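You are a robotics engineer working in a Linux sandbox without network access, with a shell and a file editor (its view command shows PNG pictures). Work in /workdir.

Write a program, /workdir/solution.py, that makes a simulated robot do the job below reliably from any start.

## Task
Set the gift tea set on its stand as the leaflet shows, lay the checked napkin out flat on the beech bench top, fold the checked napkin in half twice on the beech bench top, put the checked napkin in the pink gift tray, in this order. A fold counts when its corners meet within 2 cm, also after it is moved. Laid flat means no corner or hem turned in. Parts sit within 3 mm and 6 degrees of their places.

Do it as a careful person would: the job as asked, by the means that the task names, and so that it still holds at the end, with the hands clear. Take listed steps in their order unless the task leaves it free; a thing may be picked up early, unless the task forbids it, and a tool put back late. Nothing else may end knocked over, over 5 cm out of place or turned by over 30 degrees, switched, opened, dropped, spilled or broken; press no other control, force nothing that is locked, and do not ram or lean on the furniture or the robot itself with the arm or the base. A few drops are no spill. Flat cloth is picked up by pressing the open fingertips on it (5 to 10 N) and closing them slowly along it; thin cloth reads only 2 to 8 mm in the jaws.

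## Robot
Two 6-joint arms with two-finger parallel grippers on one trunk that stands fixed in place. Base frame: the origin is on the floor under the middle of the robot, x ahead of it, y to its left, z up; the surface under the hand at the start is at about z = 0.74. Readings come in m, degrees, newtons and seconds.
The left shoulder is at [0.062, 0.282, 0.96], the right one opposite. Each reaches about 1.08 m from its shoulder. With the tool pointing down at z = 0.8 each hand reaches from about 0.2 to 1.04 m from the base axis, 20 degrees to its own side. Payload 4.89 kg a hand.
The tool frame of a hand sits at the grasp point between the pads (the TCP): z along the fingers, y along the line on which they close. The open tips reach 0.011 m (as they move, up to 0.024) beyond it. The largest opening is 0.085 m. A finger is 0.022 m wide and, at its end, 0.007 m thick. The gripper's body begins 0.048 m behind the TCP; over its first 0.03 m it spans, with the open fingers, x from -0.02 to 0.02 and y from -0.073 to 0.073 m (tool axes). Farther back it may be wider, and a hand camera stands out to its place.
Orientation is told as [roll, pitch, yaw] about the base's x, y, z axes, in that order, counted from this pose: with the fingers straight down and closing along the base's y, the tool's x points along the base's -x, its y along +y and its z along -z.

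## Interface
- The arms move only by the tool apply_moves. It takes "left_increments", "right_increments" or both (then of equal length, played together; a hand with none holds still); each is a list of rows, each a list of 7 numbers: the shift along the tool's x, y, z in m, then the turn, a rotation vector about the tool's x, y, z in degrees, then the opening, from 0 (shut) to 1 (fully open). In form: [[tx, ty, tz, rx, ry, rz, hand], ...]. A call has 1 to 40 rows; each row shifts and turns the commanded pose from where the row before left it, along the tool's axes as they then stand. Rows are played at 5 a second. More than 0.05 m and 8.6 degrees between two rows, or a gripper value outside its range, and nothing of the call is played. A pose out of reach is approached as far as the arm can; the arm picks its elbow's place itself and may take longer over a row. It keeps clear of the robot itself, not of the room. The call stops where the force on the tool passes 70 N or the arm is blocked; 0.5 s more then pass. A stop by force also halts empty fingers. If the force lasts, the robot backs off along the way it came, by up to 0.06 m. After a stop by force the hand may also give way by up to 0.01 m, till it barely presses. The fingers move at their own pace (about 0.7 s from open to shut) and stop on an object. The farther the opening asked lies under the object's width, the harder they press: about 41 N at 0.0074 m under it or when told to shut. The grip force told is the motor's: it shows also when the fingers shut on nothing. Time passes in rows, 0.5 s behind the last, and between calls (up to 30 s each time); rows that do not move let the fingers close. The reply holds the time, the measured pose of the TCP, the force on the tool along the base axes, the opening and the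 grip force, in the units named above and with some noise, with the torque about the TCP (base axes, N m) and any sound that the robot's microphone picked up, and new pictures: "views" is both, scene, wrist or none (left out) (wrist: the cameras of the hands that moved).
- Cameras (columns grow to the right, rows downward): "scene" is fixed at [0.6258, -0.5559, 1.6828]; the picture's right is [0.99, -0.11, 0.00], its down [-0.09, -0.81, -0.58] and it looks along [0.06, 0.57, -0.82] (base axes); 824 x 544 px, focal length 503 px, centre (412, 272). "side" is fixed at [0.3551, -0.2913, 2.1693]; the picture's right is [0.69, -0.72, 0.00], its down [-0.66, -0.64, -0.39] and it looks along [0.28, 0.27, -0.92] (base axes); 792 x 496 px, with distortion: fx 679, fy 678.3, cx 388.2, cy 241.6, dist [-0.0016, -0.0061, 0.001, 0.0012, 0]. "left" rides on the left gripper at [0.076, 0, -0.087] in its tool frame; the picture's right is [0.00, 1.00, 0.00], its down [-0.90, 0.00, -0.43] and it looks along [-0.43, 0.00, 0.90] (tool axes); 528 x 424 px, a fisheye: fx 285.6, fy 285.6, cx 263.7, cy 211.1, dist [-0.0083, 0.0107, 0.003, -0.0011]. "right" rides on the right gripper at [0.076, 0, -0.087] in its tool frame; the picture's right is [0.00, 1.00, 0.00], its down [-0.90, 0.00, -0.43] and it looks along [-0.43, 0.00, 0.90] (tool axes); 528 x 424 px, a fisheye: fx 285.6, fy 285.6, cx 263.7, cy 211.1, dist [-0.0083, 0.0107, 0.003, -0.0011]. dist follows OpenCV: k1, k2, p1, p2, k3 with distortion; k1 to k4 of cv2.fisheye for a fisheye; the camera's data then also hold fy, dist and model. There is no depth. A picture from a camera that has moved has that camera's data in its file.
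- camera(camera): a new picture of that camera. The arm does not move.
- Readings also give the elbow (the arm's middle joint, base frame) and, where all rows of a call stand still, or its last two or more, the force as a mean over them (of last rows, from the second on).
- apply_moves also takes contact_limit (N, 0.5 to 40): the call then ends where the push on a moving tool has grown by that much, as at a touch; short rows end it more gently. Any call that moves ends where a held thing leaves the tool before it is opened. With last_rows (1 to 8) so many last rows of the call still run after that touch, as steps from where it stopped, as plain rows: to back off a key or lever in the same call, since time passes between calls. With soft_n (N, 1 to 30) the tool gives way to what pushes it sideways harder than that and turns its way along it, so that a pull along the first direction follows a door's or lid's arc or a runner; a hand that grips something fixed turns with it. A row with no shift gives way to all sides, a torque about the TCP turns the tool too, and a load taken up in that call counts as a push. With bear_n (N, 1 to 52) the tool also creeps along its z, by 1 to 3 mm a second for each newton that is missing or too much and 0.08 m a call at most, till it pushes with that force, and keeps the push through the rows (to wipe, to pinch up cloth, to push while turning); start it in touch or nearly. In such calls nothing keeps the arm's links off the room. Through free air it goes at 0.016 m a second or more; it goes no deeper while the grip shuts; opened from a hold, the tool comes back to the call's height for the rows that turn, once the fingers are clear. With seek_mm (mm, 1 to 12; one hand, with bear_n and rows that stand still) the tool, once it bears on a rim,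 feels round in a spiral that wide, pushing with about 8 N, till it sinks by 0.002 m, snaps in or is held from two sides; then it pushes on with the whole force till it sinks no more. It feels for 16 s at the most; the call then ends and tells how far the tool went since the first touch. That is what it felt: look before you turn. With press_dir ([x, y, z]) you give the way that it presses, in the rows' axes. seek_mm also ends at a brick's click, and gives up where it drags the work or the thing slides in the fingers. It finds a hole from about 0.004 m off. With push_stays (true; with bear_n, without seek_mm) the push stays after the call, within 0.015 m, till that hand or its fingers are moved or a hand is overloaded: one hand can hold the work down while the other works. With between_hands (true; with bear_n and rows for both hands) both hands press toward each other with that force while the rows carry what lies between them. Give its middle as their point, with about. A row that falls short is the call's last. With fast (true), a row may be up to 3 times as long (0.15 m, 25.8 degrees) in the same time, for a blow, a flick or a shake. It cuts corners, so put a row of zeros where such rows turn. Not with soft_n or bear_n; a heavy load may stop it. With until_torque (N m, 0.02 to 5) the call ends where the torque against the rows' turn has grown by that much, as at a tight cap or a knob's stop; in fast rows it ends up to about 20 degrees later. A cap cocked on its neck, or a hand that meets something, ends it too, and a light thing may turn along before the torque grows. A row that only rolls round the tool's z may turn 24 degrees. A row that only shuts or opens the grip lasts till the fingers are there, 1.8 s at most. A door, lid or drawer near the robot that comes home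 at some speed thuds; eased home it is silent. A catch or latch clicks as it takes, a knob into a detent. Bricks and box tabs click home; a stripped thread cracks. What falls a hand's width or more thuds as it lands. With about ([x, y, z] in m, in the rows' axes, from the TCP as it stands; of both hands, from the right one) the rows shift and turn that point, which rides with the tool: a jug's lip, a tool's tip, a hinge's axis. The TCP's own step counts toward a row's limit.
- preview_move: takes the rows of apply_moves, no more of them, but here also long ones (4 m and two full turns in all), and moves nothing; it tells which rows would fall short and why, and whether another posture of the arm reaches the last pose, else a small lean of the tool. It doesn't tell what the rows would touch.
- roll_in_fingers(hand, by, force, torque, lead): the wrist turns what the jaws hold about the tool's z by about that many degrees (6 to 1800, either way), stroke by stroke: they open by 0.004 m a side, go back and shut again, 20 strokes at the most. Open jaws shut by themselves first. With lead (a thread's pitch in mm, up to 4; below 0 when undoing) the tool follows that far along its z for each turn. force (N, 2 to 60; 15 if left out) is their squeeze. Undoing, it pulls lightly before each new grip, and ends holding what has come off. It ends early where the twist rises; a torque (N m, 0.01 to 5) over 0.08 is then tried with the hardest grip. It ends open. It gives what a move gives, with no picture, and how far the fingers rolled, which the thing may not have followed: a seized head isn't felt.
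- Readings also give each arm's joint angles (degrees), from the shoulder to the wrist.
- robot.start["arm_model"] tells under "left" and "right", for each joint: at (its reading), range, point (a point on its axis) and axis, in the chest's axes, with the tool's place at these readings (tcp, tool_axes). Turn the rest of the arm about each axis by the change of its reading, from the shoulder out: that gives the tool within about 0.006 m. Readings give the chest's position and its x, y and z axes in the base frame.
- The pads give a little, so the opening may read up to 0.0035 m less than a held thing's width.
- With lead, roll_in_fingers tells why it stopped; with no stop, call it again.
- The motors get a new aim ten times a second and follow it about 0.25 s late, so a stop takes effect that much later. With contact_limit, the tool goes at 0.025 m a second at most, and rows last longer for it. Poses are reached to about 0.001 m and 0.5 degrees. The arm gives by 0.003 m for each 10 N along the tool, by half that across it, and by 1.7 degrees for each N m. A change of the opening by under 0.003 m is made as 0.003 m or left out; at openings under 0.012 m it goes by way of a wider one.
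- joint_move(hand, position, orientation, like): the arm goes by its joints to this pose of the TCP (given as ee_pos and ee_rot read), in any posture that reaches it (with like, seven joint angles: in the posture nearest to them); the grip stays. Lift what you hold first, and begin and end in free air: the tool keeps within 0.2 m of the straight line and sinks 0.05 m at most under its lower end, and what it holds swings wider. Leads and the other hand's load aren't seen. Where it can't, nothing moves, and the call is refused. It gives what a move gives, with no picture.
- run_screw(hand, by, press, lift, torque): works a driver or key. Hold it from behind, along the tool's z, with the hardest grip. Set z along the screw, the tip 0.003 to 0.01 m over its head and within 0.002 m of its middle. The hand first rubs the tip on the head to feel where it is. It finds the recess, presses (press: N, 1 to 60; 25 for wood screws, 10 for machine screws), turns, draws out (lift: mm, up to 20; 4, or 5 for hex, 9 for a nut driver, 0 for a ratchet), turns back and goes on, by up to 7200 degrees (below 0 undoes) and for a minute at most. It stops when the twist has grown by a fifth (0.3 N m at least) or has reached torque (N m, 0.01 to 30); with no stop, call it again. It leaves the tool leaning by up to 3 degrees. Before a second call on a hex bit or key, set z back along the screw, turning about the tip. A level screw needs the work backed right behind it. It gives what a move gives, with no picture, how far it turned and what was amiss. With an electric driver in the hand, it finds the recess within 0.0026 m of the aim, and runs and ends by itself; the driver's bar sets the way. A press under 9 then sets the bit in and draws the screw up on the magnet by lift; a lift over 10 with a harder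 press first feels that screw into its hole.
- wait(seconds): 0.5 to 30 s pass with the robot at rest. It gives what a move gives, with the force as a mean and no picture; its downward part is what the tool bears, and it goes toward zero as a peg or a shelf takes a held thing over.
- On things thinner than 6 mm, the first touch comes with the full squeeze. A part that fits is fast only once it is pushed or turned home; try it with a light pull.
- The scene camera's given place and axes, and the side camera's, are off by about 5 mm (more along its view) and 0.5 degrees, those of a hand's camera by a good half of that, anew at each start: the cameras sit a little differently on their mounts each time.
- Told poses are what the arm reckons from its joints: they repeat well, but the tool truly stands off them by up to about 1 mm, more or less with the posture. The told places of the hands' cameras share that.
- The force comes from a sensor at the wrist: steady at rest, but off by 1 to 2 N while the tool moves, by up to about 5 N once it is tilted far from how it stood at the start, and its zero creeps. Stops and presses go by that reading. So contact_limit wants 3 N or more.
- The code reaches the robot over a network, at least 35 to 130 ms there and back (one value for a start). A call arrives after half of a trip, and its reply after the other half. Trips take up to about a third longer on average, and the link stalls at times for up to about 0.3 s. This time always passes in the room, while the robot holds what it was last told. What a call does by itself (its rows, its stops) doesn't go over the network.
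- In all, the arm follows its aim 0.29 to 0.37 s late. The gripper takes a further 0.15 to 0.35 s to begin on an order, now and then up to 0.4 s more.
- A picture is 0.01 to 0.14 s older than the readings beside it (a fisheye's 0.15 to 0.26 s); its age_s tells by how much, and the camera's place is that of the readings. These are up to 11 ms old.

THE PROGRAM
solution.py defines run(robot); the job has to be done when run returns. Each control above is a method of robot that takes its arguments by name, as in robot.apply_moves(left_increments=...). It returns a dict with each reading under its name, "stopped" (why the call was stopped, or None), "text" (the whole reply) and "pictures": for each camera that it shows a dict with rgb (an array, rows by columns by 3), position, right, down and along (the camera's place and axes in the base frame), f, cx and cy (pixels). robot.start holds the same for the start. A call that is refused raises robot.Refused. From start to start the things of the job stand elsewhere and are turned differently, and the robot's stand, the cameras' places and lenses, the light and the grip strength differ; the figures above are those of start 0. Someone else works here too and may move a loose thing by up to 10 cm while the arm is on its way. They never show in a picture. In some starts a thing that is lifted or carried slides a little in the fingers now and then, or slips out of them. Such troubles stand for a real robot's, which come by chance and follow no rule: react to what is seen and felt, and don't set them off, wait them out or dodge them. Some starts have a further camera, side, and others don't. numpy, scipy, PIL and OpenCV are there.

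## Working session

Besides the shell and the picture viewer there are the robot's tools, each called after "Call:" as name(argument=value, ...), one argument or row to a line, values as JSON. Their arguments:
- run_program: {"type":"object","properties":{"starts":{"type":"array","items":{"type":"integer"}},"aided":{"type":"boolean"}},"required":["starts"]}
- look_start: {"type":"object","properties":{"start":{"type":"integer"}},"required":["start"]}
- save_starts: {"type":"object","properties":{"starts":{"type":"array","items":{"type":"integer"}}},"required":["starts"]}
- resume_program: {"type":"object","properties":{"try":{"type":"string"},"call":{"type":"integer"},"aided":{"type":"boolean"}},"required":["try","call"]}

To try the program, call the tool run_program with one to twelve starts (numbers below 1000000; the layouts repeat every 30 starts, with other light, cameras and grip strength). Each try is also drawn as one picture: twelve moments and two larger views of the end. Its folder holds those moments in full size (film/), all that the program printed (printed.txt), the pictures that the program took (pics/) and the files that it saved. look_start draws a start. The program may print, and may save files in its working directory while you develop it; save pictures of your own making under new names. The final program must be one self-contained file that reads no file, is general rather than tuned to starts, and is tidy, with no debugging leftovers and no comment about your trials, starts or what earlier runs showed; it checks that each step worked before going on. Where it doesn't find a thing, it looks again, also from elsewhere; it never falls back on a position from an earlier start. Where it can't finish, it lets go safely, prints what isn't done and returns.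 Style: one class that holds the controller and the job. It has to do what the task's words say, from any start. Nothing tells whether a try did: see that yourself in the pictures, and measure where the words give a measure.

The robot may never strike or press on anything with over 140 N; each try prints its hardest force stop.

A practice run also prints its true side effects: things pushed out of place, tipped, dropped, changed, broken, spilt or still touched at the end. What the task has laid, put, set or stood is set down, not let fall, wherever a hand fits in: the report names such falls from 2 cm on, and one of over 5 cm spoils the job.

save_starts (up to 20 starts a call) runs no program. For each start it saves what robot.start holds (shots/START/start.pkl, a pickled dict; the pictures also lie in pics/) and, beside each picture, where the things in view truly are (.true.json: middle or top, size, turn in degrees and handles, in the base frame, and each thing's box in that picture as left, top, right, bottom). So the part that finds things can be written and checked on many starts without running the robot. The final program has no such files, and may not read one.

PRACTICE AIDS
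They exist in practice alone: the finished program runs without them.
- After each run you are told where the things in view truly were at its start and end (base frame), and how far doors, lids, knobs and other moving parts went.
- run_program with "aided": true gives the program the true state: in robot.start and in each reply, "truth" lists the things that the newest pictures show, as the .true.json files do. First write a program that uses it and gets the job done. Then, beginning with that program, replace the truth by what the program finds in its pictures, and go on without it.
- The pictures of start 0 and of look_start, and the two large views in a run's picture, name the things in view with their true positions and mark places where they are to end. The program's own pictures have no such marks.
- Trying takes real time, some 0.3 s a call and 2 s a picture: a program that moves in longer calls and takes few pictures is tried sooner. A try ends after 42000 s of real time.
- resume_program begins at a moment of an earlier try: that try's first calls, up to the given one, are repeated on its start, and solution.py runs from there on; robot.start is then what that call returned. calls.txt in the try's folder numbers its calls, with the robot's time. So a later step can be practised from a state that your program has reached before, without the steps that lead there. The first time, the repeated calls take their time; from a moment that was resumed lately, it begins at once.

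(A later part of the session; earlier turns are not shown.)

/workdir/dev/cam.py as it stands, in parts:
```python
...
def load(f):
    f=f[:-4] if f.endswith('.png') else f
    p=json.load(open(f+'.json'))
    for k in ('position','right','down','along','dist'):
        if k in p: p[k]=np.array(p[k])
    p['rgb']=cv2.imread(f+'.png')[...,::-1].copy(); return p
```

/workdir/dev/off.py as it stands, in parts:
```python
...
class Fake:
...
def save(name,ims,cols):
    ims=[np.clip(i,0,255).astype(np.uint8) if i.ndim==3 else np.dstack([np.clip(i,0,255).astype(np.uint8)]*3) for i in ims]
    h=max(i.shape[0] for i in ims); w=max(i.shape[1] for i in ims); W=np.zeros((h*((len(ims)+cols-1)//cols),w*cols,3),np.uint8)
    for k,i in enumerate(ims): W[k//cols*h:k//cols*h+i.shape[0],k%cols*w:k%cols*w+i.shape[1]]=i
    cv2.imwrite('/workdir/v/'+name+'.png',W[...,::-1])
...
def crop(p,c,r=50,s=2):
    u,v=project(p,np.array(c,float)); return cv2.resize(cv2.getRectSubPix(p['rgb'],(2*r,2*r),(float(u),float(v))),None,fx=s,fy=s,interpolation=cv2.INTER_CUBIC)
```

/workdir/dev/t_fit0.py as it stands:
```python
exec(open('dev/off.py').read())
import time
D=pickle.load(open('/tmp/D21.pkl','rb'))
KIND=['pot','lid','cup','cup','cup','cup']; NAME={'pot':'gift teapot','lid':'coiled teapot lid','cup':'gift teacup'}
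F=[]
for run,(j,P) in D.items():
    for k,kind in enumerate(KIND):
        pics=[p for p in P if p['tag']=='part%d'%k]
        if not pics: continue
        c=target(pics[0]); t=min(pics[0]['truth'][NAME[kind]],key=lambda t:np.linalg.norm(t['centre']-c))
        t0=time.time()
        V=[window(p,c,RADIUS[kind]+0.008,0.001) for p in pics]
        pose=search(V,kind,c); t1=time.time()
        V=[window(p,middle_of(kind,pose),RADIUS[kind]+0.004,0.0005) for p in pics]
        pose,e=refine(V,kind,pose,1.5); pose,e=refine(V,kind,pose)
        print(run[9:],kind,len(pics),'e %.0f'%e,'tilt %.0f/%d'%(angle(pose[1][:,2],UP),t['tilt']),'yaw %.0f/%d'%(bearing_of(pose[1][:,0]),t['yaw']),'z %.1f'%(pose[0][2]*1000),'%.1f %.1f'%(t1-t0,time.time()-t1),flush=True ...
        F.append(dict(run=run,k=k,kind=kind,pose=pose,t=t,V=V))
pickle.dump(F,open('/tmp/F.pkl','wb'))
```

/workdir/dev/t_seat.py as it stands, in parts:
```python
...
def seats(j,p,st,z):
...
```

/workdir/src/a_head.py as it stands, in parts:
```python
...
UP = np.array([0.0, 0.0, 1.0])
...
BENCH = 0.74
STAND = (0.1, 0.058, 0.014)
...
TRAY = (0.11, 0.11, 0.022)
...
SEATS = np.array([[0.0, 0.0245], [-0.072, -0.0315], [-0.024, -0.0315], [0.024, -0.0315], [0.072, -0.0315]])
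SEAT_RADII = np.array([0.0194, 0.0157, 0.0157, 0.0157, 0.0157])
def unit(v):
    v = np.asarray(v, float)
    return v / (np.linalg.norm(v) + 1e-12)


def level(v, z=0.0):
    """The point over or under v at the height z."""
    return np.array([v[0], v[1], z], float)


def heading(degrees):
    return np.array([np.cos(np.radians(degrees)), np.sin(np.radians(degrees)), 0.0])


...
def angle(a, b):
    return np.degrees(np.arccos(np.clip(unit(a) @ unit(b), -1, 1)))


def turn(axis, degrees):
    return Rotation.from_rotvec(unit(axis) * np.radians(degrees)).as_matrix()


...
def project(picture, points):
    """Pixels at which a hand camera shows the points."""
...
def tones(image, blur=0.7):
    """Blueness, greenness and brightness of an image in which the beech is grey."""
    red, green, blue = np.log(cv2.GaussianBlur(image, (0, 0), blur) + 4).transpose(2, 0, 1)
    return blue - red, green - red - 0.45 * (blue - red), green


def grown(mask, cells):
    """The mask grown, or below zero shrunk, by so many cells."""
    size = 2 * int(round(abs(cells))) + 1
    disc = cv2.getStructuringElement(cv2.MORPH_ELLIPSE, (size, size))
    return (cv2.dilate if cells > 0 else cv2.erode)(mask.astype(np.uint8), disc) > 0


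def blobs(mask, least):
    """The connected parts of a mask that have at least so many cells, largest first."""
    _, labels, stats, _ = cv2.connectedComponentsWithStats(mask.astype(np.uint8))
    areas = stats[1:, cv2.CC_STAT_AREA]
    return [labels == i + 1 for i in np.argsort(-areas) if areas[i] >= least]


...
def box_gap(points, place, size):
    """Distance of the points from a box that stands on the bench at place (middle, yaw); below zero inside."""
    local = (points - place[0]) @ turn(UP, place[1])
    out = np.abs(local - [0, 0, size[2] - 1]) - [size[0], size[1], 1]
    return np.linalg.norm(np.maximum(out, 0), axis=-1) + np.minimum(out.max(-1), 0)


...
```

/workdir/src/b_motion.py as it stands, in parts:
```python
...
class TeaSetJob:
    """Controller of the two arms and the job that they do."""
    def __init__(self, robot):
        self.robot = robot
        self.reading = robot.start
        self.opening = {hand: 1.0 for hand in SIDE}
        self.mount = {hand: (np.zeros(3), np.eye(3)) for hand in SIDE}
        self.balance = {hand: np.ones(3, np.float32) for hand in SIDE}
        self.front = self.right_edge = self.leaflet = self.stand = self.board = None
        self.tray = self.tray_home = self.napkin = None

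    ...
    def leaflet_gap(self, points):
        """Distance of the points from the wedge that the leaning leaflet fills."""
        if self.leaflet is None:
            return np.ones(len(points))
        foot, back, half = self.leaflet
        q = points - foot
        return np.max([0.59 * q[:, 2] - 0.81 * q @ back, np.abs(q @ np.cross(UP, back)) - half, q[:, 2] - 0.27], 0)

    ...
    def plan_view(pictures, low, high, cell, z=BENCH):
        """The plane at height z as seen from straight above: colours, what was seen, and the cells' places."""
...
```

View /workdir/v/sc.png

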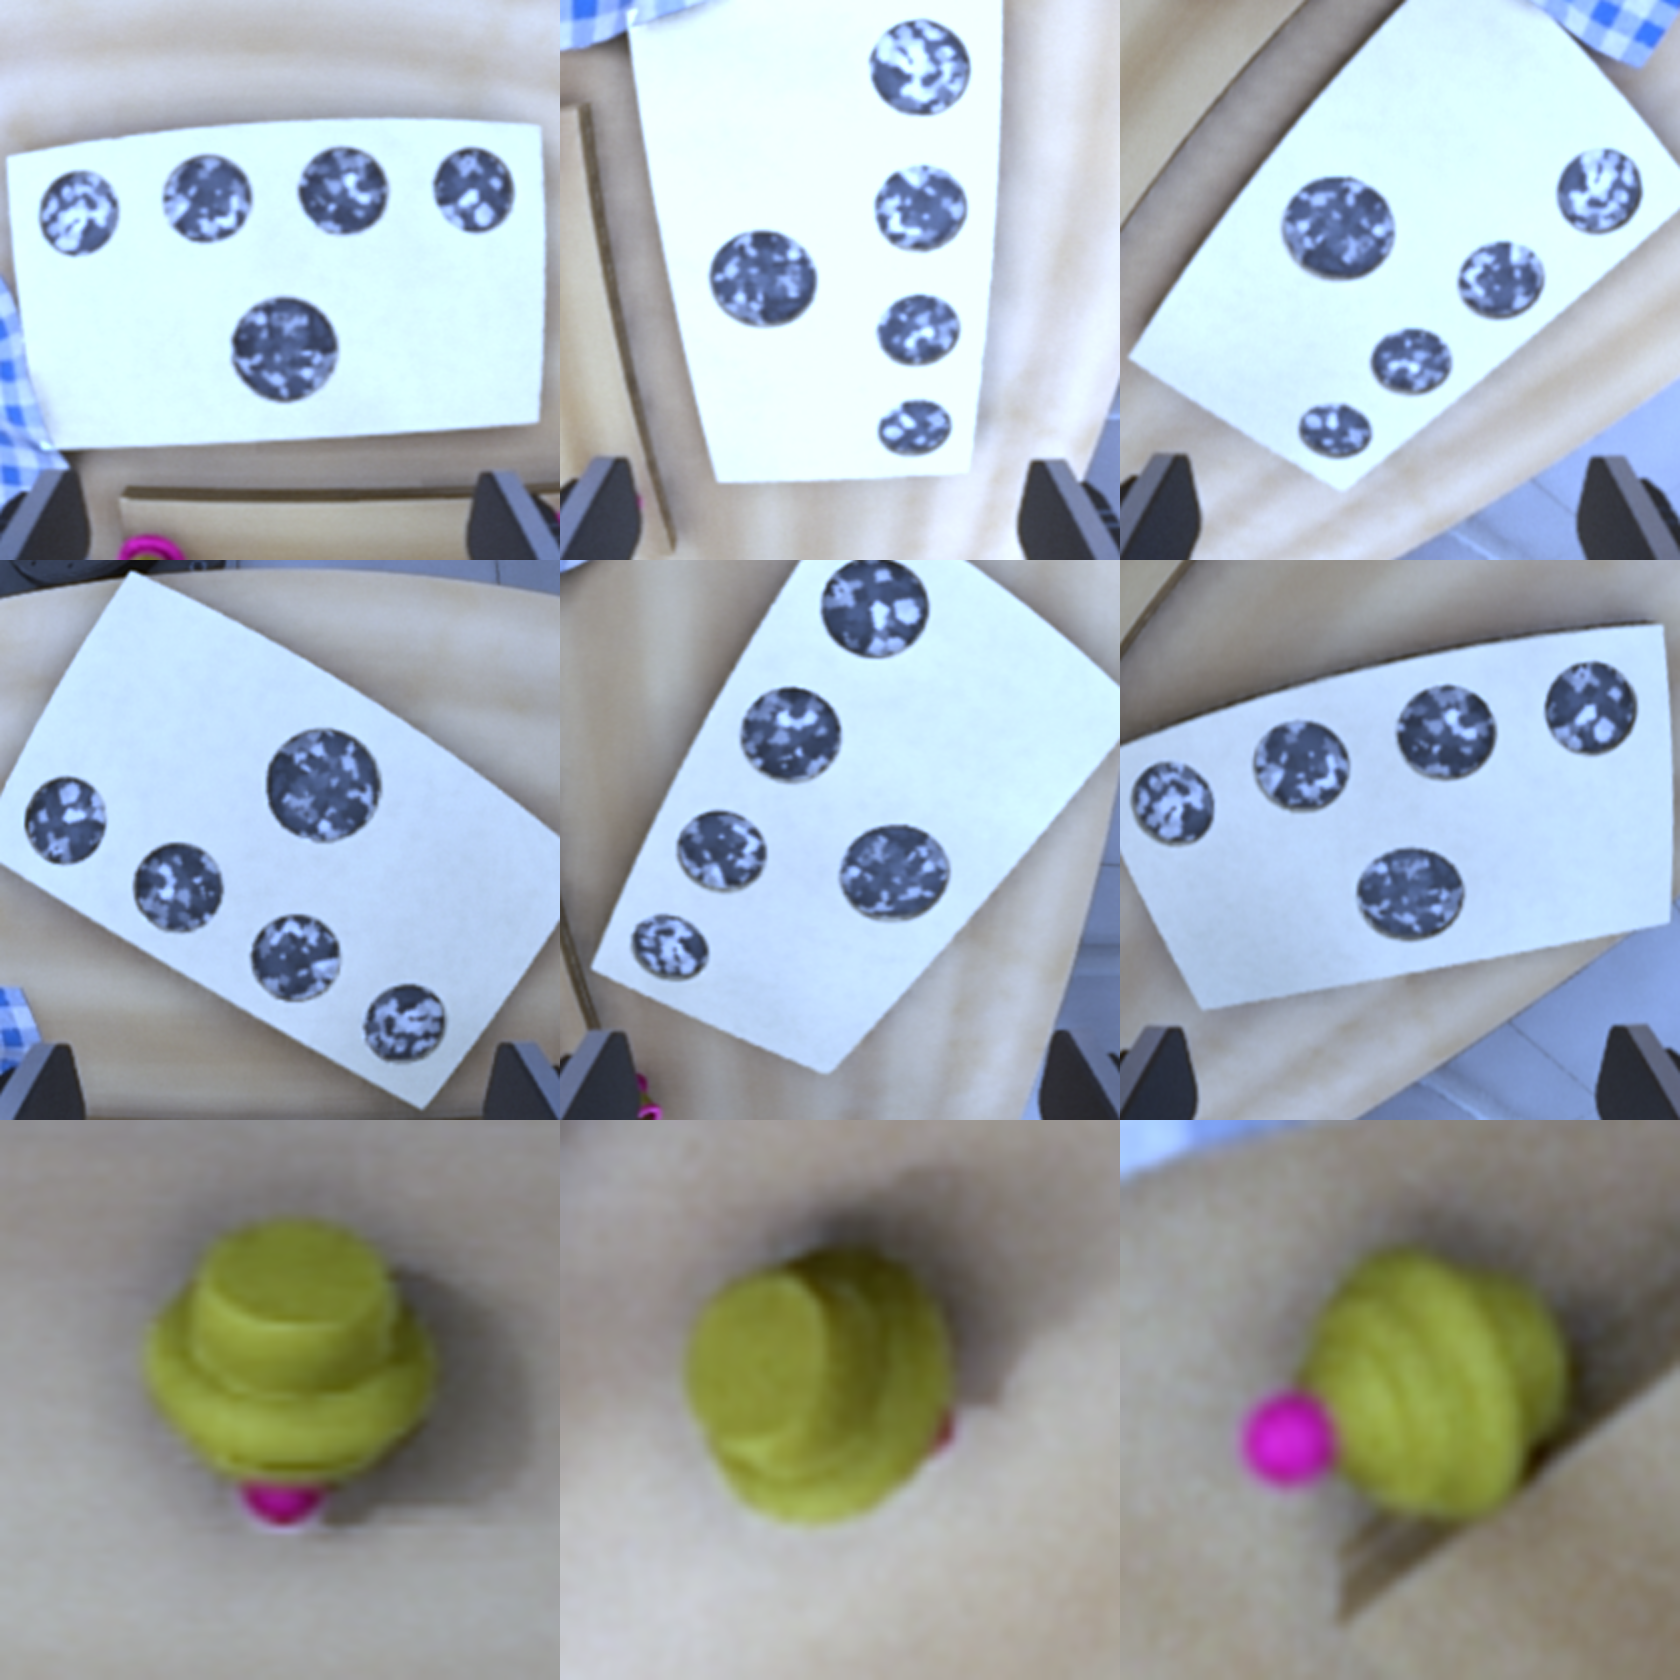

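```bash
cd /workdir && cat > src/a_model.py <<'EOF'
# Shapes of the parts in mm, x toward the pot's spout and the cup's handle. Each is made of coloured chains of level
# rings (x, z, radius of the ring, radius of its wire); two neighbours in a chain span a convex piece.
GREY, MAGENTA, ORANGE, OLIVE, DARK = (125, 125, 125), (150, 22, 140), (165, 72, 85), (105, 102, 28), (24, 22, 5)
SHAPES = {
    "pot": [(MAGENTA, [(0, 5.9, 13.1, 5.6)]),
            (OLIVE, [(0, 23.3, 3.5, 12.8), (0, 31.5, 7.2, 9.5)]),
            (OLIVE, [(13, 18.2, 0, 4.5), (21.1, 24.6, 0, 5.3), (27.1, 36.2, 0, 4), (34.8, 43.6, 0, 2.3)]),
            (OLIVE, [(-16, 19.5, 0, 2.6), (-24.5, 21.7, 0, 2.3), (-26.5, 30.6, 0, 2.6), (-23.9, 39.1, 0, 2.6),
                     (-19.7, 41.2, 0, 2.7), (-14, 39, 0, 2.6)]),
            (ORANGE, [(0, 41.7, 12.6, 1.8)]),
            (DARK, [(0, 43.4, 10.4, 0)])],
    "lid": [(OLIVE, [(0, 1.2, 6, 1.3), (0, 6.9, 6.6, 1.4)]),
            (OLIVE, [(0, 9.3, 8.7, 2.8), (0, 17, 3.2, 2.4)]),
            (MAGENTA, [(0, 22.1, 0, 3.6)])],
    "cup": [(MAGENTA, [(0, 2.9, 12.1, 3)]),
            (OLIVE, [(0, 9.1, 5.4, 3.9), (0, 18.2, 9.2, 1.4)]),
            (OLIVE, [(9.2, 9.9, 0, 2), (14.8, 9.9, 0, 1.4), (17.5, 14.4, 0, 1.8), (15.5, 19.4, 0, 1.8), (9, 19, 0, 1.9)]),
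            (MAGENTA, [(0, 21, 9, 1.8)]),
            (DARK, [(0, 21.8, 6.4, 0)])]}
MIDDLE = {"pot": 0.025 * UP, "lid": 0.011 * UP, "cup": 0.01 * UP}
RADIUS = {"pot": 0.042, "lid": 0.016, "cup": 0.021}
CIRCLE = np.array([heading(a)[:2] for a in range(0, 360, 20)])


def pieces_of(shape, steps):
    """The convex pieces of a shape, each a colour and its balls (x, y, z, radius) in m."""
    pieces = []
    for colour, rings in shape:
        for pair in list(zip(rings, rings[1:])) or [rings]:
            balls = [(x + ring * u, ring * v, z, wire) for x, z, ring, wire in np.linspace(pair[0], pair[-1], steps ** (len(pair) - 1))
                     for u, v in CIRCLE[:None if ring else 1]]
            pieces.append((colour, np.array(balls) / 1000))
    return pieces


PIECES = {kind: pieces_of(shape, 2) for kind, shape in SHAPES.items()}
BALLS = {kind: np.vstack([balls for _, balls in pieces_of(shape, 4)]) for kind, shape in SHAPES.items()}


def middle_of(kind, pose):
    return pose[0] + pose[1] @ MIDDLE[kind]


def balls_of(kind, pose):
    return np.column_stack([pose[0] + BALLS[kind][:, :3] @ pose[1].T, BALLS[kind][:, 3]])


def marks(image, blur):
    """+1 where an image shows olive, -1 where it shows magenta or orange, 0 elsewhere."""
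    green = tones(image, blur)[1]
    return np.clip((green - 0.05) / 0.22, 0, 1) - np.clip((-green - 0.1) / 0.75, 0, 1)


def paint(canvas, view, kind, pose):
    """Draws a part on a canvas that spans the view."""
    eye, scale = (view["eye"] - pose[0]) @ pose[1], len(canvas) / view["span"]
    for colour, balls in sorted(PIECES[kind], key=lambda piece: -abs(piece[1][0, 2] + piece[1][-1, 2] - 2 * eye[2])):
        q = (balls[:, :3] - eye) @ (pose[1].T @ view["axes"])
        rim = (q[:, None, :2] + balls[:, None, 3:] * CIRCLE) / q[:, None, 2:] * scale + (len(canvas) - 1) / 2
        cv2.fillConvexPoly(canvas, cv2.convexHull((16 * rim.reshape(-1, 2)).astype(np.int32)), colour, shift=4)
    return canvas


def window(picture, centre, radius, cell, others=()):
    """What a picture shows round a point, as a plain camera aimed at it would see it, and the other parts there."""
    eye, n = picture["position"], int(2 * radius / cell)
    along, distance = unit(centre - eye), np.linalg.norm(centre - eye)
    right = unit(np.cross(picture["axes"][:, 1], along))
    down, steps = np.cross(along, right), (np.arange(n) - (n - 1) / 2) * cell
    u, v = project(picture, centre + steps[:, None] * right + steps[:, None, None] * down).astype(np.float32).transpose(2, 0, 1)
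    view = {"eye": eye, "axes": np.column_stack([right, down, along]), "span": n * cell / distance,
            "marks": marks(cv2.remap(picture["rgb"], u, v, cv2.INTER_LINEAR), 0.6),
            "behind": np.full((3 * n, 3 * n, 3), GREY, np.uint8)}
    before = np.zeros((n, n, 3), np.uint8)
    for other in others:
        ray = middle_of(*other) - eye
        if angle(ray, along) < 40:
            paint(view["behind"] if np.linalg.norm(ray) > distance else before, view, *other)
    view["seen"] = cv2.remap(picture["seen"], u, v, cv2.INTER_NEAREST) * ~grown(before.any(-1), 0.0015 / cell)
    return view


def expected(view, kind, pose):
    canvas = paint(view["behind"].copy(), view, kind, pose)
    return marks(cv2.resize(canvas, view["marks"].shape, interpolation=cv2.INTER_AREA).astype(np.float32), 1.1)


def misfit(views, kind, pose, blur):
    errors = [(expected(view, kind, pose) - view["marks"]) * view["seen"] for view in views]
    return np.concatenate([cv2.GaussianBlur(error, (0, 0), blur).ravel() for error in errors])


def mismatch(view, kind, pose):
    """How badly the part at this pose explains the view there: 0 if fully, 1 if not at all."""
    shape = paint(np.zeros((*view["marks"].shape, 3), np.uint8), view, kind, pose).any(-1)
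    near = (grown(shape, 4) * view["seen"]).ravel() > 0
    return np.square(misfit([view], kind, pose, 1.0)[near]).sum() / ((shape * view["seen"]).sum() + 1)


def nudged(kind, pose, change):
    """The pose shifted (mm) and turned about the part's middle (in steps of 3 degrees)."""
    axes = Rotation.from_rotvec(3 * change[3:], degrees=True).as_matrix() @ pose[1]
    return middle_of(kind, pose) + change[:3] / 1000 - axes @ MIDDLE[kind], axes


def refine(views, kind, pose, blur, freedom=np.eye(6)):
    """The nearby pose at which the part best explains the views, and the error that is left."""
    errors, step = misfit(views, kind, pose, blur), 0.3 + 0.3 * blur
    for _ in range(8):
        slopes = np.column_stack([misfit(views, kind, nudged(kind, pose, step * way), blur)
                                  - misfit(views, kind, nudged(kind, pose, -step * way), blur) for way in freedom]) / (2 * step)
        change = -np.linalg.solve(slopes.T @ slopes + 0.3 * np.eye(len(freedom)), slopes.T @ errors) @ freedom
        trials = [nudged(kind, pose, share * np.clip(change, -6, 6)) for share in (0.5, 1, 2)]
        best, left = min(((trial, misfit(views, kind, trial, blur)) for trial in trials), key=lambda t: t[1] @ t[1])
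        if left @ left > 0.998 * (errors @ errors):
            break
        pose, errors = best, left
    return pose, float(errors @ errors)


def search(views, kind, middle):
    """The best pose of a part whose middle is near that point, however it is turned, and the error that is left."""
    def error(pose, blur):
        return np.square(misfit(views, kind, pose, blur)).sum()

    spins = range(0, 360, 360 if kind == "lid" else 60)
    turned = [turn(heading(way), tilt) @ turn(UP, spin)
              for tilt, ways in ((0, 1), (35, 6), (65, 10), (95, 12), (125, 9), (155, 4), (180, 1))
              for way in np.arange(ways) * 360 / ways for spin in spins]
    starts = sorted(((middle - axes @ MIDDLE[kind], axes) for axes in turned), key=lambda pose: error(pose, 2.0))
    starts = starts[:5] + [next(pose for pose in starts if pose[1][2, 2] > 0.99)]
    pose = min((refine(views, kind, start, 1.5) for start in starts), key=lambda fit: fit[1])[0]
    pose = min(((pose[0], pose[1] @ turn(UP, spin)) for spin in range(0, 360, 15)), key=lambda spun: error(spun, 1.0))
    return refine(views, kind, pose, 1.0)


EOF
cat > src/d_tea.py <<'EOF'

    # ------------------------------------------------------------------ seeing the tea set

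    def fit_stand(self, pictures):
        """Fits the stand to the edges of its top and of its free seats. False if they are not where it stood."""
        ways = np.array([heading(a) for a in range(0, 360, 15)])
        points = [level(seat) + radius * ways for seat, radius in zip(SEATS, SEAT_RADII)]
        outward = [-ways] * len(SEATS)
        for way, half, length in zip(ways[::6], STAND[:2] * 2, STAND[1::-1] * 2):
            points.append(half * way + np.linspace(-0.9, 0.9, 20)[:, None] * length * np.cross(UP, way))
            outward.append(np.tile(way, (20, 1)))
        points, outward = np.vstack(points) + STAND[2] * UP, np.vstack(outward)
        steps, place = np.arange(-0.007, 0.0071, 0.00025), np.array([*self.stand[0][:2], self.stand[1]])
        for _ in range(3):
            axes, found = turn(UP, place[2]), []
            lines = level(place, BENCH) + (points[:, None] + steps[:, None] * outward[:, None]) @ axes.T
            for picture in pictures:
                u, v = project(picture, lines).astype(np.float32).transpose(2, 0, 1)
                colours = cv2.remap(picture["rgb"], u, v, cv2.INTER_LINEAR)
                drop = -gaussian_filter1d(colours[..., 2], 2, order=1) / (colours[:, :8, 2].mean(1, keepdims=True) + 1)
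                peaks = (drop > 0.018) & (drop >= np.roll(drop, 1, 1)) & (drop >= np.roll(drop, -1, 1))
                plain = cv2.remap(picture["seen"], u, v, cv2.INTER_NEAREST).all(1) & (np.abs(marks(colours, 0.1)).max(1) < 0.4)
                plain &= np.linalg.norm(lines[:, 0] - picture["position"], axis=1) < 0.26
                found += [(i, lines[i, peaks[i].argmax()] if peaks[i].any() else lines[i, 0]) for i in np.flatnonzero(plain)]
            if len(found) < 30:
                return False
            index, edges = (np.array(column) for column in zip(*found))

            def offsets(place):
                return 1000 * (((edges - level(place, BENCH)) @ turn(UP, place[2]) - points[index]) * outward[index]).sum(1)

            place = least_squares(offsets, place, loss="cauchy", f_scale=0.7, x_scale=[0.001, 0.001, 0.5]).x
        self.share = np.mean(np.abs(offsets(place)) < 1.5), len(found), np.median(np.abs(offsets(place))), np.median(offsets(place)[index < 120]), np.median(offsets(place)[index >= 120])
        if np.mean(np.abs(offsets(place)) < 1.5) < 0.55:
            return False
        self.stand = (level(place, BENCH), place[2])
        return True

    def take_stock(self, pictures):
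        """Finds the loose parts of the tea set in these pictures of the bench."""
        cell, self.loose = 0.003, []
        low, high = (self.front - 0.01, self.right_edge), (self.front + 0.55, self.right_edge + 1.25)
        image, seen, places = self.plan_view(pictures, low, high, cell, BENCH + 0.022)
        coloured = seen & (np.abs(marks(image, 0.5)) > 0.5) & (self.leaflet_gap(places.reshape(-1, 3)).reshape(seen.shape) > 0.01)
        coloured &= box_gap(places, self.tray, TRAY) > 0.01
        while len(self.loose) < 8:
            known = [*self.loose, *self.placed.values()]
            for part in known:
                coloured &= np.linalg.norm((places - middle_of(*part))[..., :2], axis=-1) > RADIUS[part[0]] + 0.006
            share = cv2.GaussianBlur(coloured.astype(np.float32), (0, 0), 0.012 / cell)
            if share.max() < 0.15:
                return
            middle = places[np.unravel_index(share.argmax(), share.shape)]
            views = sorted((window(picture, middle, 0.054, 0.0015, known) for picture in pictures), key=lambda view: -view["span"])
            views = [view for view in views if view["seen"].mean() > 0.5][:3]
            fits = {kind: search(views, kind, middle) for kind in SHAPES if views}
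            for kind in sorted(fits, key=lambda kind: fits[kind][1])[:1]:
                self.loose.append((kind, fits[kind][0]))
            coloured &= np.linalg.norm(places - middle, axis=-1) > 0.02
EOF
sed -i 's/self.tray = self.tray_home = self.napkin = None/self.tray = self.tray_home = self.napkin = None\n        self.loose, self.placed = [], {}/' src/b_motion.py
cat > dev/t_stock.py <<'EOF'
exec(open('dev/off.py').read())
import time
np.set_printoptions(precision=2,suppress=True,linewidth=170,legacy='1.25')
D=pickle.load(open('/tmp/D21.pkl','rb'))
NAME={'pot':'gift teapot','lid':'coiled teapot lid','cup':'gift teacup'}
for run,(st,P) in D.items():
    j=TeaSetJob(Fake({})); j.__dict__.update(st); t=P[4]['truth']['tea set stand'][0]
    s0=j.stand; out=[]
    for S in [[p for p in P if p['tag']=='stand']]+[[p] for p in P if p['tag']=='stand']:
        j.stand=s0; ok=j.fit_stand(S); out.append(f"{ok} {1000*(j.stand[0]-t['centre'])[:2]} {(j.stand[1]-t['yaw']+180)%360-180:.1f}"+(f" {np.array(j.share)}" if len(S)>1 else ''))
    print(run[9:],*out,sep=' | ')
    t0=time.time(); j.take_stock(P[:4]); out=[]
    for kind,pose in j.loose:
        c=middle_of(kind,pose); T=[t for p in P for t in p['truth'].get(NAME[kind],[])]; t=min(T,key=lambda t:np.linalg.norm(t['centre']-c))
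        out.append('%s %.0fmm %.0f/%d'%(kind,1000*np.linalg.norm(t['centre']-c),angle(pose[1][:,2],UP),t['tilt']))
    print('    ',out,'%.0fs'%(time.time()-t0),flush=True)
EOF
OMP_NUM_THREADS=1 python3 dev/t_stock.py
```

```text
0 | True [ 2.23 -0.35] -0.8 [  0.76 590.     0.76   0.24  -0.74] | True [0.27 0.16] -0.7 | True [ 2.23 -1.  ] -0.8 | True [3.2  0.07] -0.7
     ['pot 8mm 94/93', 'cup 2mm 2/0', 'cup 3mm 1/0', 'cup 4mm 1/0', 'cup 4mm 44/42', 'lid 3mm 5/0'] 14s
3 | True [1.75 0.98] 0.4 [  0.85 589.     0.51   0.24  -0.51] | True [0.33 0.01] 0.5 | True [2.06 0.67] 0.4 | True [2.06 1.95] 0.5
     ['cup 2mm 1/0', 'cup 3mm 1/0', 'cup 4mm 2/0', 'cup 4mm 40/40', 'lid 4mm 57/55', 'lid 153mm 83/55'] 18s
4 | True [-1.89  0.74] 0.2 [  0.82 575.     0.51  -0.01  -0.73] | True [0.24 0.23] 0.1 | True [-2.01  0.47] 0.1 | True [-2.4   1.25] 0.1
     ['cup 2mm 2/0', 'cup 11mm 105/106', 'cup 2mm 106/106', 'cup 3mm 45/41', 'lid 2mm 123/121', 'pot 4mm 1/0'] 15s
7 | True [ 0.56 -1.65] -0.3 [  0.85 576.     0.74   0.    -0.5 ] | True [-0.78 -0.56] -0.2 | True [ 0.45 -2.14] -0.3 | True [ 1.46 -1.9 ] -0.3
     ['cup 4mm 1/0', 'cup 4mm 2/0', 'cup 2mm 4/0', 'cup 4mm 38/39', 'pot 1mm 170/177', 'lid 3mm 110/121'] 11s
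8 | True [-0.54  1.19] -0.4 [  0.86 590.     0.5   -0.    -0.25] | True [0.98 0.19] -0.3 | True [-0.89  0.98] -0.4 | True [-0.71  2.06] -0.4
     ['pot 4mm 95/93', 'cup 1mm 1/0', 'cup 4mm 2/0', 'cup 6mm 10/106', 'cup 2mm 1/0', 'lid 1mm 1/0'] 15s
11 | True [-1.41 -0.19] -0.1 [  0.95 594.     0.5    0.    -0.5 ] | True [-0.49  0.66] -0.1 | True [-1.79 -0.15] -0.2 | True [-1.53 -0.72] -0.1
     ['cup 3mm 1/0', 'cup 2mm 2/0', 'cup 79mm 70/48', 'cup 1mm 2/0', 'cup 3mm 52/48', 'lid 147mm 24/0', 'lid 3mm 2/0'] 15s
19 | True [ 0.25 -1.66] -0.1 [  0.99 583.     0.5    0.    -0.25] | True [-0.04 -0.78] -0.1 | True [ 0.67 -1.7 ] -0.1 | True [-0.07 -2.55] -0.1
     ['pot 8mm 94/93', 'cup 4mm 1/0', 'cup 4mm 2/0', 'cup 4mm 2/0', 'cup 5mm 43/38', 'lid 4mm 4/0'] 16s
24 | True [-0.32 -2.09] 0.1 [  1.   589.     0.48   0.    -0.47] | True [-0.1  -1.18] 0.2 | True [-0.63 -2.22] 0.1 | True [-0.04 -2.61] 0.1
     ['pot 8mm 95/93', 'cup 4mm 1/0', 'cup 5mm 1/0', 'cup 5mm 0/0', 'cup 5mm 50/48', 'lid 4mm 1/0'] 12s
25 | True [-0.63 -2.58] 0.7 [  0.74 573.     0.76   0.01  -0.75] | True [-1.02 -0.16] 0.7 | True [-1.33 -2.94] 0.8 | True [-0.03 -3.16] 0.6
     ['cup 4mm 2/0', 'cup 4mm 1/0', 'cup 3mm 36/37', 'cup 8mm 64/50', 'cup 68mm 75/0', 'lid 3mm 2/0', 'lid 100mm 45/0'] 13s
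22 | True [-0.79  1.1 ] -0.0 [  0.89 578.     0.5    0.    -0.5 ] | True [-0.33  0.  ] -0.0 | True [-1.1   1.13] -0.0 | True [-0.89  1.99] -0.1
     ['cup 2mm 3/0', 'cup 3mm 1/0', 'cup 2mm 1/0', 'cup 0mm 104/106', 'pot 5mm 1/0', 'lid 2mm 4/0'] 15s
```

```bash
cd /workdir && cat > /tmp/s3.py <<'EOF'
exec(open('dev/off.py').read())
np.set_printoptions(precision=2,suppress=True,linewidth=170,legacy='1.25')
D=pickle.load(open('/tmp/D21.pkl','rb'))
for run,(st,P) in D.items():
    j=TeaSetJob(Fake({})); j.__dict__.update(st); t=P[4]['truth']['tea set stand'][0]; s0=j.stand; out=[]
    S=[p for p in P if p['tag']=='stand']
    for z in (0.014,0.012,0.010):
        STAND=(0.1,0.058,z); E=[]
        for p in S:
            j.stand=s0; j.fit_stand([p]); E.append(1000*(j.stand[0]-t['centre'])[:2])
        j.stand=s0; j.fit_stand(S)
        out.append(f"{np.array(E).ravel()} {j.share[2]:.2f} {j.share[4]:.2f}")
    print(run[9:],*out,sep=' | ')
print([(p['position']-s0[0]).round(3) for p in S])
ims=[]
for run in ('021_start3','021_start11','021_start25'):
    st,P=D[run]; c=np.array(P[7]['truth']['gift teapot'][0]['centre'])
    for p in P[:4]:
        v=window(p,c,0.054,0.0015); ims+=[crop(p,c,36,3),cv2.resize((128+120*v['marks'])*v['seen'],(216,216))]
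save('sc',ims,8)
EOF
OMP_NUM_THREADS=1 python3 /tmp/s3.py
```

```text
0 | [ 0.27  0.16  2.23 -1.    3.2   0.07] 0.76 -0.74 | [ 0.26  0.3   2.13 -0.03  2.48  0.83] 0.51 0.25 | [0.11 0.3  1.84 0.78 1.55 1.48] 0.75 1.00
3 | [0.33 0.01 2.06 0.67 2.06 1.95] 0.51 -0.51 | [0.41 0.08 2.03 1.71 1.31 2.62] 0.51 0.26 | [ 0.27 -0.07  1.73  2.52  0.32  3.06] 1.00 0.87
4 | [ 0.24  0.23 -2.01  0.47 -2.4   1.25] 0.51 -0.73 | [ 0.34  0.35 -1.96 -0.37 -2.96  0.63] 0.74 0.26 | [ 0.74  0.39 -1.65 -1.23 -3.39  0.23] 1.24 1.25
7 | [-0.78 -0.56  0.45 -2.14  1.46 -1.9 ] 0.74 -0.50 | [-0.67 -0.58  0.38 -1.52  0.78 -1.3 ] 0.50 0.50 | [-0.76 -0.55  0.05 -0.93 -0.12 -0.85] 0.76 1.27
8 | [ 0.98  0.19 -0.89  0.98 -0.71  2.06] 0.50 -0.25 | [ 1.1   0.19 -0.97  0.13 -1.53  1.43] 0.75 0.25 | [ 1.05  0.26 -1.32 -0.75 -2.6   0.95] 1.23 1.30
11 | [-0.49  0.66 -1.79 -0.15 -1.53 -0.72] 0.50 -0.50 | [-0.28  0.71 -1.64  0.63 -2.06 -0.13] 0.50 0.26 | [ 0.18  0.74 -1.32  1.44 -2.41  0.34] 1.00 1.26
19 | [-0.04 -0.78  0.67 -1.7  -0.07 -2.55] 0.50 -0.25 | [-0.04 -0.79  0.45 -2.52 -0.91 -3.07] 0.72 0.29 | [-0.24 -0.86  0.08 -3.16 -1.92 -3.52] 1.00 0.51
24 | [-0.1  -1.18 -0.63 -2.22 -0.04 -2.61] 0.48 -0.47 | [ 0.05 -1.28 -0.5  -1.36 -0.58 -2.12] 0.49 0.50 | [ 0.54 -1.34 -0.12 -0.53 -0.99 -1.88] 0.99 1.48
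25 | [-1.02 -0.16 -1.33 -2.94 -0.03 -3.16] 0.76 -0.75 | [-0.98 -0.12 -1.38 -2.22 -0.7  -2.65] 0.74 0.24 | [-1.08 -0.19 -1.73 -1.3  -1.68 -1.93] 0.73 1.01
22 | [-0.33  0.   -1.1   1.13 -0.89  1.99] 0.50 -0.50 | [-0.19  0.03 -1.24  0.28 -1.76  1.3 ] 0.51 0.25 | [-0.23  0.01 -1.7  -0.27 -2.8   0.82] 0.79 0.76
[array([-0.02,  0.  ,  0.22]), array([0.  , 0.09, 0.2 ]), array([0.07, 0.06, 0.2 ])]
```

View /workdir/v/sc.png

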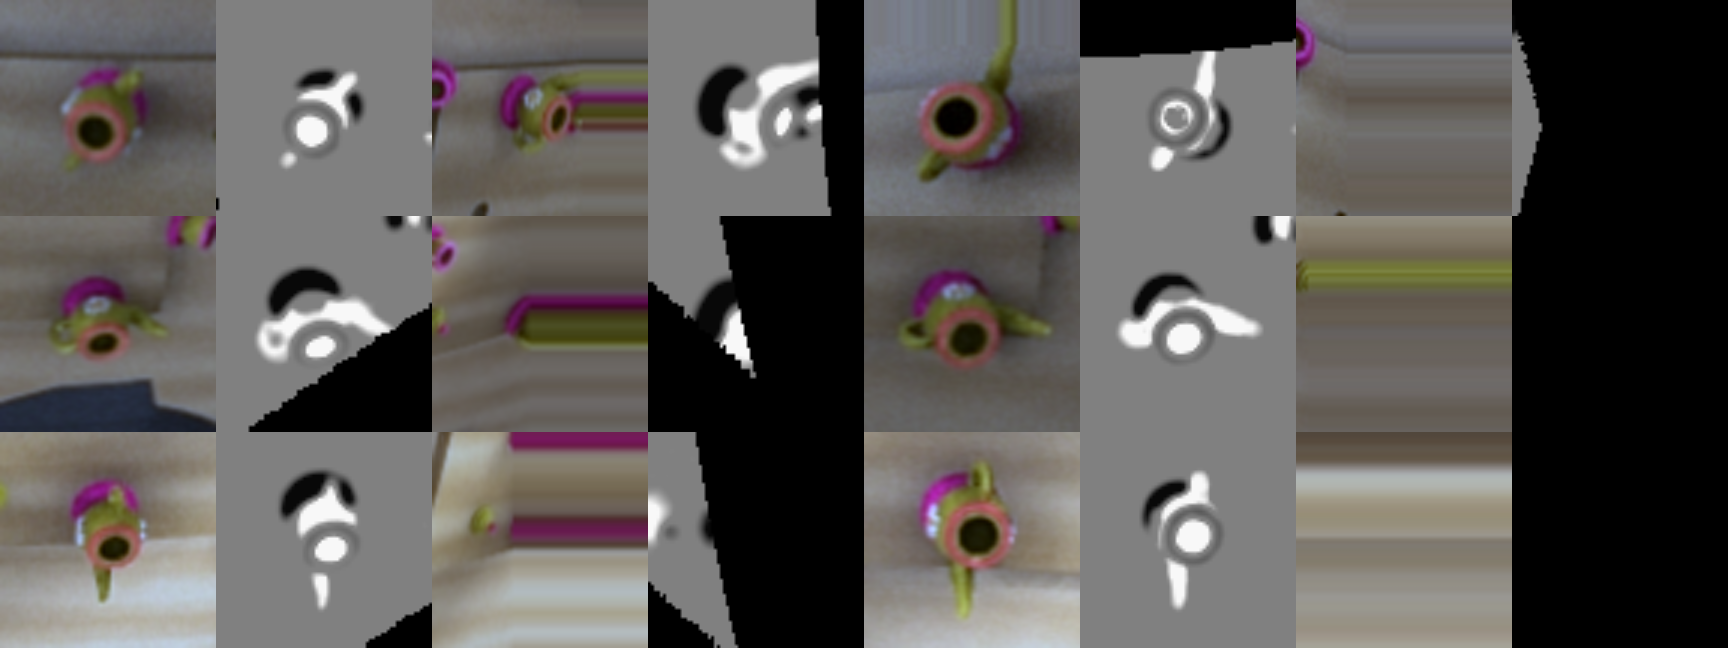

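```bash
cd /workdir && python3 - <<'EOF'
s=open('src/a_model.py').read()
s=s.replace("np.clip((-green - 0.1) / 0.75, 0, 1)","np.clip((-green - 0.1) / 0.45, 0, 1)")
s=s.replace('''def search(views, kind, middle):
    """The best pose of a part whose middle is near that point, however it is turned, and the error that is left."""
''','''def centred(views, middle):
    """Where the rays through the coloured patches nearest to the views' middles meet."""
    matrix, target = 0.01 * np.eye(3), 0.01 * middle
    for view in views:
        n = len(view["marks"])
        patches = [np.argwhere(patch) - (n - 1) / 2 for patch in blobs(grown(np.abs(view["marks"]) * view["seen"] > 0.4, 2), 60)]
        for patch in sorted(patches, key=lambda cells: np.linalg.norm(cells, axis=1).min())[:1]:
            ray = unit(view["axes"] @ [*(patch.mean(0)[::-1] * view["span"] / n), 1])
            across = np.eye(3) - np.outer(ray, ray)
            matrix, target = matrix + across, target + across @ view["eye"]
    return np.linalg.solve(matrix, target)


def search(views, kind, middle):
    """The best pose of a part whose middle is near that point, however it is turned, and the error that is left."""
''')
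open('src/a_model.py','w').write(s)
s=open('src/d_tea.py').read()
s=s.replace("fits = {kind: search(views, kind, middle) for","fits = {kind: search(views, kind, centred(views, middle)) for")
s=s.replace("points.append(half * way +","points.append((half - 0.0005) * way +")
s=s.replace("if np.mean(np.abs(offsets(place)) < 1.5) < 0.55:","if np.mean(np.abs(offsets(place)) < 2.5) < 0.6:")
open('src/d_tea.py','w').write(s)
s=open('dev/t_fit0.py').read()
s=s.replace("pose=search(V,kind,c);","pose=search(V,kind,centred(V,c))[0];").replace("RADIUS[kind]+0.008,0.001","RADIUS[kind]+0.012,0.001").replace("pose,e=refine(V,kind,pose)","pose,e=refine(V,kind,pose,0.7)")
s=s.replace("'%.1f %.1f'%(t1-t0,time.time()-t1)","[round(mismatch(v,kind,pose),2) for v in V]").replace("import time","import time; np.set_printoptions(legacy='1.25')")
open('dev/t_fit0.py','w').write(s)
EOF
export OMP_NUM_THREADS=1; python3 dev/t_stock.py | grep "^ " > /tmp/a.txt & python3 dev/t_fit0.py | awk '{printf "%s%s", $0, (NR%2?"   |   ":"\n")}'; wait; cat /tmp/a.txt
```

```text
0 pot 3 e 2350 tilt 93/93 yaw 9/9 z 757.4 [0.1, 0.08, 0.11]   |   0 lid 3 e 136 tilt 0/0 yaw 11/-90 z 744.4 [0.02, 0.01, 0.04]
0 cup 3 e 590 tilt 44/42 yaw 49/49 z 746.6 [0.04, 0.03, 0.1]   |   0 cup 3 e 333 tilt 1/0 yaw -33/-32 z 750.7 [0.02, 0.03, 0.04]
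0 cup 3 e 696 tilt 1/0 yaw -101/-102 z 751.1 [0.04, 0.07, 0.08]   |   0 cup 3 e 411 tilt 1/0 yaw 83/83 z 751.1 [0.03, 0.04, 0.05]
3 pot 3 e 4657 tilt 0/0 yaw 143/143 z 750.8 [0.13, 0.1, 0.13]   |   3 lid 3 e 310 tilt 56/55 yaw -6/-143 z 743.9 [0.02, 0.08, 0.06]
3 cup 3 e 1036 tilt 1/0 yaw -88/-90 z 751.5 [0.05, 0.13, 0.09]   |   3 cup 3 e 1041 tilt 1/0 yaw -88/-90 z 751.3 [0.04, 0.12, 0.11]
3 cup 3 e 996 tilt 1/0 yaw -69/-71 z 751.1 [0.06, 0.1, 0.11]   |   3 cup 3 e 980 tilt 40/40 yaw -141/-141 z 746.2 [0.03, 0.15, 0.09]
4 pot 3 e 3385 tilt 0/0 yaw 57/57 z 753.1 [0.12, 0.16, 0.06]   |   4 lid 3 e 232 tilt 124/121 yaw 143/115 z 756.9 [0.02, 0.09, 0.01]
4 cup 3 e 403 tilt 106/106 yaw -177/-177 z 756.6 [0.02, 0.07, 0.02]   |   4 cup 3 e 996 tilt 43/41 yaw 44/44 z 749.7 [0.08, 0.14, 0.05]
4 cup 3 e 1062 tilt 1/0 yaw -12/-12 z 753.8 [0.06, 0.17, 0.06]   |   4 cup 3 e 742 tilt 107/106 yaw 101/98 z 755.5 [0.05, 0.1, 0.04]
7 pot 3 e 815 tilt 176/177 yaw -102/-101 z 783.2 [0.02, 0.05, 0.03]   |   7 lid 3 e 86 tilt 126/121 yaw 159/-32 z 754.2 [0.01, 0.02, 0.01]
7 cup 3 e 372 tilt 39/39 yaw 58/57 z 746.6 [0.03, 0.04, 0.02]   |   7 cup 3 e 401 tilt 1/0 yaw 131/132 z 751.1 [0.04, 0.04, 0.03]
7 cup 3 e 390 tilt 0/0 yaw -177/-177 z 751.1 [0.03, 0.04, 0.03]   |   7 cup 3 e 403 tilt 0/0 yaw -180/-179 z 750.7 [0.03, 0.04, 0.04]
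8 pot 3 e 2131 tilt 94/93 yaw -6/-6 z 760.2 [0.09, 0.09, 0.07]   |   8 lid 3 e 174 tilt 0/0 yaw 28/-90 z 746.7 [0.01, 0.06, 0.02]
8 cup 3 e 678 tilt 1/0 yaw 173/172 z 753.2 [0.04, 0.11, 0.04]   |   8 cup 3 e 244 tilt 106/106 yaw 7/6 z 756.1 [0.02, 0.03, 0.02]
8 cup 3 e 712 tilt 1/0 yaw -89/-90 z 753.3 [0.04, 0.1, 0.05]   |   8 cup 3 e 610 tilt 1/0 yaw -10/-9 z 753.3 [0.03, 0.08, 0.05]
11 pot 3 e 2021 tilt 0/0 yaw 99/100 z 752.5 [0.1, 0.06, 0.08]   |   11 lid 3 e 162 tilt 0/0 yaw 3/-90 z 746.8 [0.01, 0.02, 0.04]
11 cup 3 e 432 tilt 50/48 yaw 44/45 z 749.6 [0.04, 0.03, 0.05]   |   11 cup 3 e 930 tilt 0/0 yaw 176/176 z 752.9 [0.06, 0.03, 0.08]
11 cup 3 e 932 tilt 0/0 yaw 144/143 z 752.8 [0.05, 0.1, 0.1]   |   11 cup 3 e 7326 tilt 120/0 yaw -166/176 z 764.9 [0.9, 1.06, 1.08]
19 pot 3 e 1930 tilt 94/93 yaw 70/71 z 760.1 [0.08, 0.08, 0.08]   |   19 lid 3 e 88 tilt 0/0 yaw 47/-90 z 747.4 [0.01, 0.01, 0.03]
19 cup 3 e 728 tilt 1/0 yaw -161/-160 z 754.1 [0.03, 0.06, 0.11]   |   19 cup 3 e 674 tilt 1/0 yaw -1/-1 z 753.2 [0.03, 0.05, 0.09]
19 cup 3 e 774 tilt 41/38 yaw -140/-141 z 748.7 [0.04, 0.08, 0.11]   |   19 cup 3 e 536 tilt 1/0 yaw -44/-44 z 753.7 [0.04, 0.03, 0.07]
24 pot 3 e 2401 tilt 94/93 yaw 3/4 z 759.7 [0.09, 0.09, 0.1]   |   24 lid 3 e 125 tilt 1/0 yaw 5/-90 z 745.6 [0.01, 0.02, 0.04]
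24 cup 3 e 552 tilt 49/48 yaw 51/51 z 749.1 [0.03, 0.05, 0.06]   |   24 cup 3 e 784 tilt 1/0 yaw 94/95 z 752.4 [0.05, 0.05, 0.09]
24 cup 3 e 898 tilt 0/0 yaw 173/173 z 752.2 [0.02, 0.09, 0.13]   |   24 cup 3 e 733 tilt 1/0 yaw -19/-19 z 752.3 [0.02, 0.07, 0.09]
25 pot 3 e 2837 tilt 1/0 yaw -6/-6 z 751.1 [0.07, 0.1, 0.08]   |   25 lid 3 e 193 tilt 0/0 yaw 26/-90 z 745.3 [0.0, 0.05, 0.05]
25 cup 3 e 762 tilt 50/50 yaw -41/-39 z 748.7 [0.06, 0.07, 0.06]   |   25 cup 3 e 811 tilt 2/0 yaw -91/-90 z 751.7 [0.03, 0.1, 0.06]
25 cup 3 e 936 tilt 2/0 yaw -92/-90 z 751.3 [0.05, 0.11, 0.08]   |   25 cup 3 e 731 tilt 37/37 yaw -64/-62 z 746.3 [0.03, 0.1, 0.07]
22 pot 3 e 4261 tilt 0/0 yaw -86/-86 z 751.9 [0.1, 0.09, 0.09]   |   22 lid 3 e 75 tilt 0/0 yaw -5/-86 z 745.9 [0.0, 0.02, 0.01]
22 cup 3 e 646 tilt 1/0 yaw -134/-134 z 752.4 [0.03, 0.08, 0.07]   |   22 cup 3 e 441 tilt 1/0 yaw 22/23 z 752.0 [0.01, 0.05, 0.04]
22 cup 3 e 626 tilt 1/0 yaw -74/-75 z 752.4 [0.02, 0.08, 0.05]   |   22 cup 3 e 528 tilt 106/106 yaw -76/-78 z 755.3 [0.03, 0.09, 0.05]
     ['pot 8mm 95/93', 'cup 5mm 2/0', 'cup 2mm 2/0', 'cup 3mm 1/0', 'cup 4mm 42/42', 'lid 3mm 5/0'] 14s
     ['cup 2mm 1/0', 'cup 4mm 2/0', 'cup 32mm 144/0', 'cup 3mm 38/40', 'lid 4mm 58/55', 'pot 5mm 1/0'] 19s
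     ['cup 10mm 105/106', 'cup 2mm 107/106', 'cup 2mm 1/0', 'cup 3mm 44/41', 'lid 2mm 123/121', 'pot 4mm 1/0'] 15s
     ['cup 4mm 1/0', 'cup 4mm 1/0', 'cup 2mm 4/0', 'cup 6mm 39/39', 'pot 4mm 170/177', 'lid 3mm 118/121'] 11s
     ['pot 4mm 95/93', 'cup 4mm 1/0', 'cup 1mm 1/0', 'cup 2mm 2/0', 'cup 4mm 107/106', 'lid 1mm 1/0'] 16s
     ['cup 3mm 1/0', 'cup 2mm 1/0', 'cup 1mm 2/0', 'pot 5mm 1/0', 'cup 3mm 52/48', 'lid 3mm 2/0'] 13s
     ['pot 8mm 93/93', 'cup 4mm 0/0', 'cup 4mm 3/0', 'cup 4mm 3/0', 'cup 5mm 42/38', 'lid 4mm 3/0'] 17s
     ['pot 8mm 96/93', 'cup 4mm 1/0', 'cup 4mm 1/0', 'cup 5mm 1/0', 'cup 5mm 49/48', 'lid 4mm 2/0'] 12s
     ['cup 4mm 2/0', 'cup 3mm 0/0', 'cup 4mm 36/37', 'cup 13mm 52/50', 'pot 7mm 1/0', 'lid 3mm 2/0'] 11s
     ['cup 2mm 3/0', 'cup 3mm 1/0', 'cup 2mm 2/0', 'cup 0mm 103/106', 'pot 5mm 1/0', 'lid 2mm 4/0'] 15s
```

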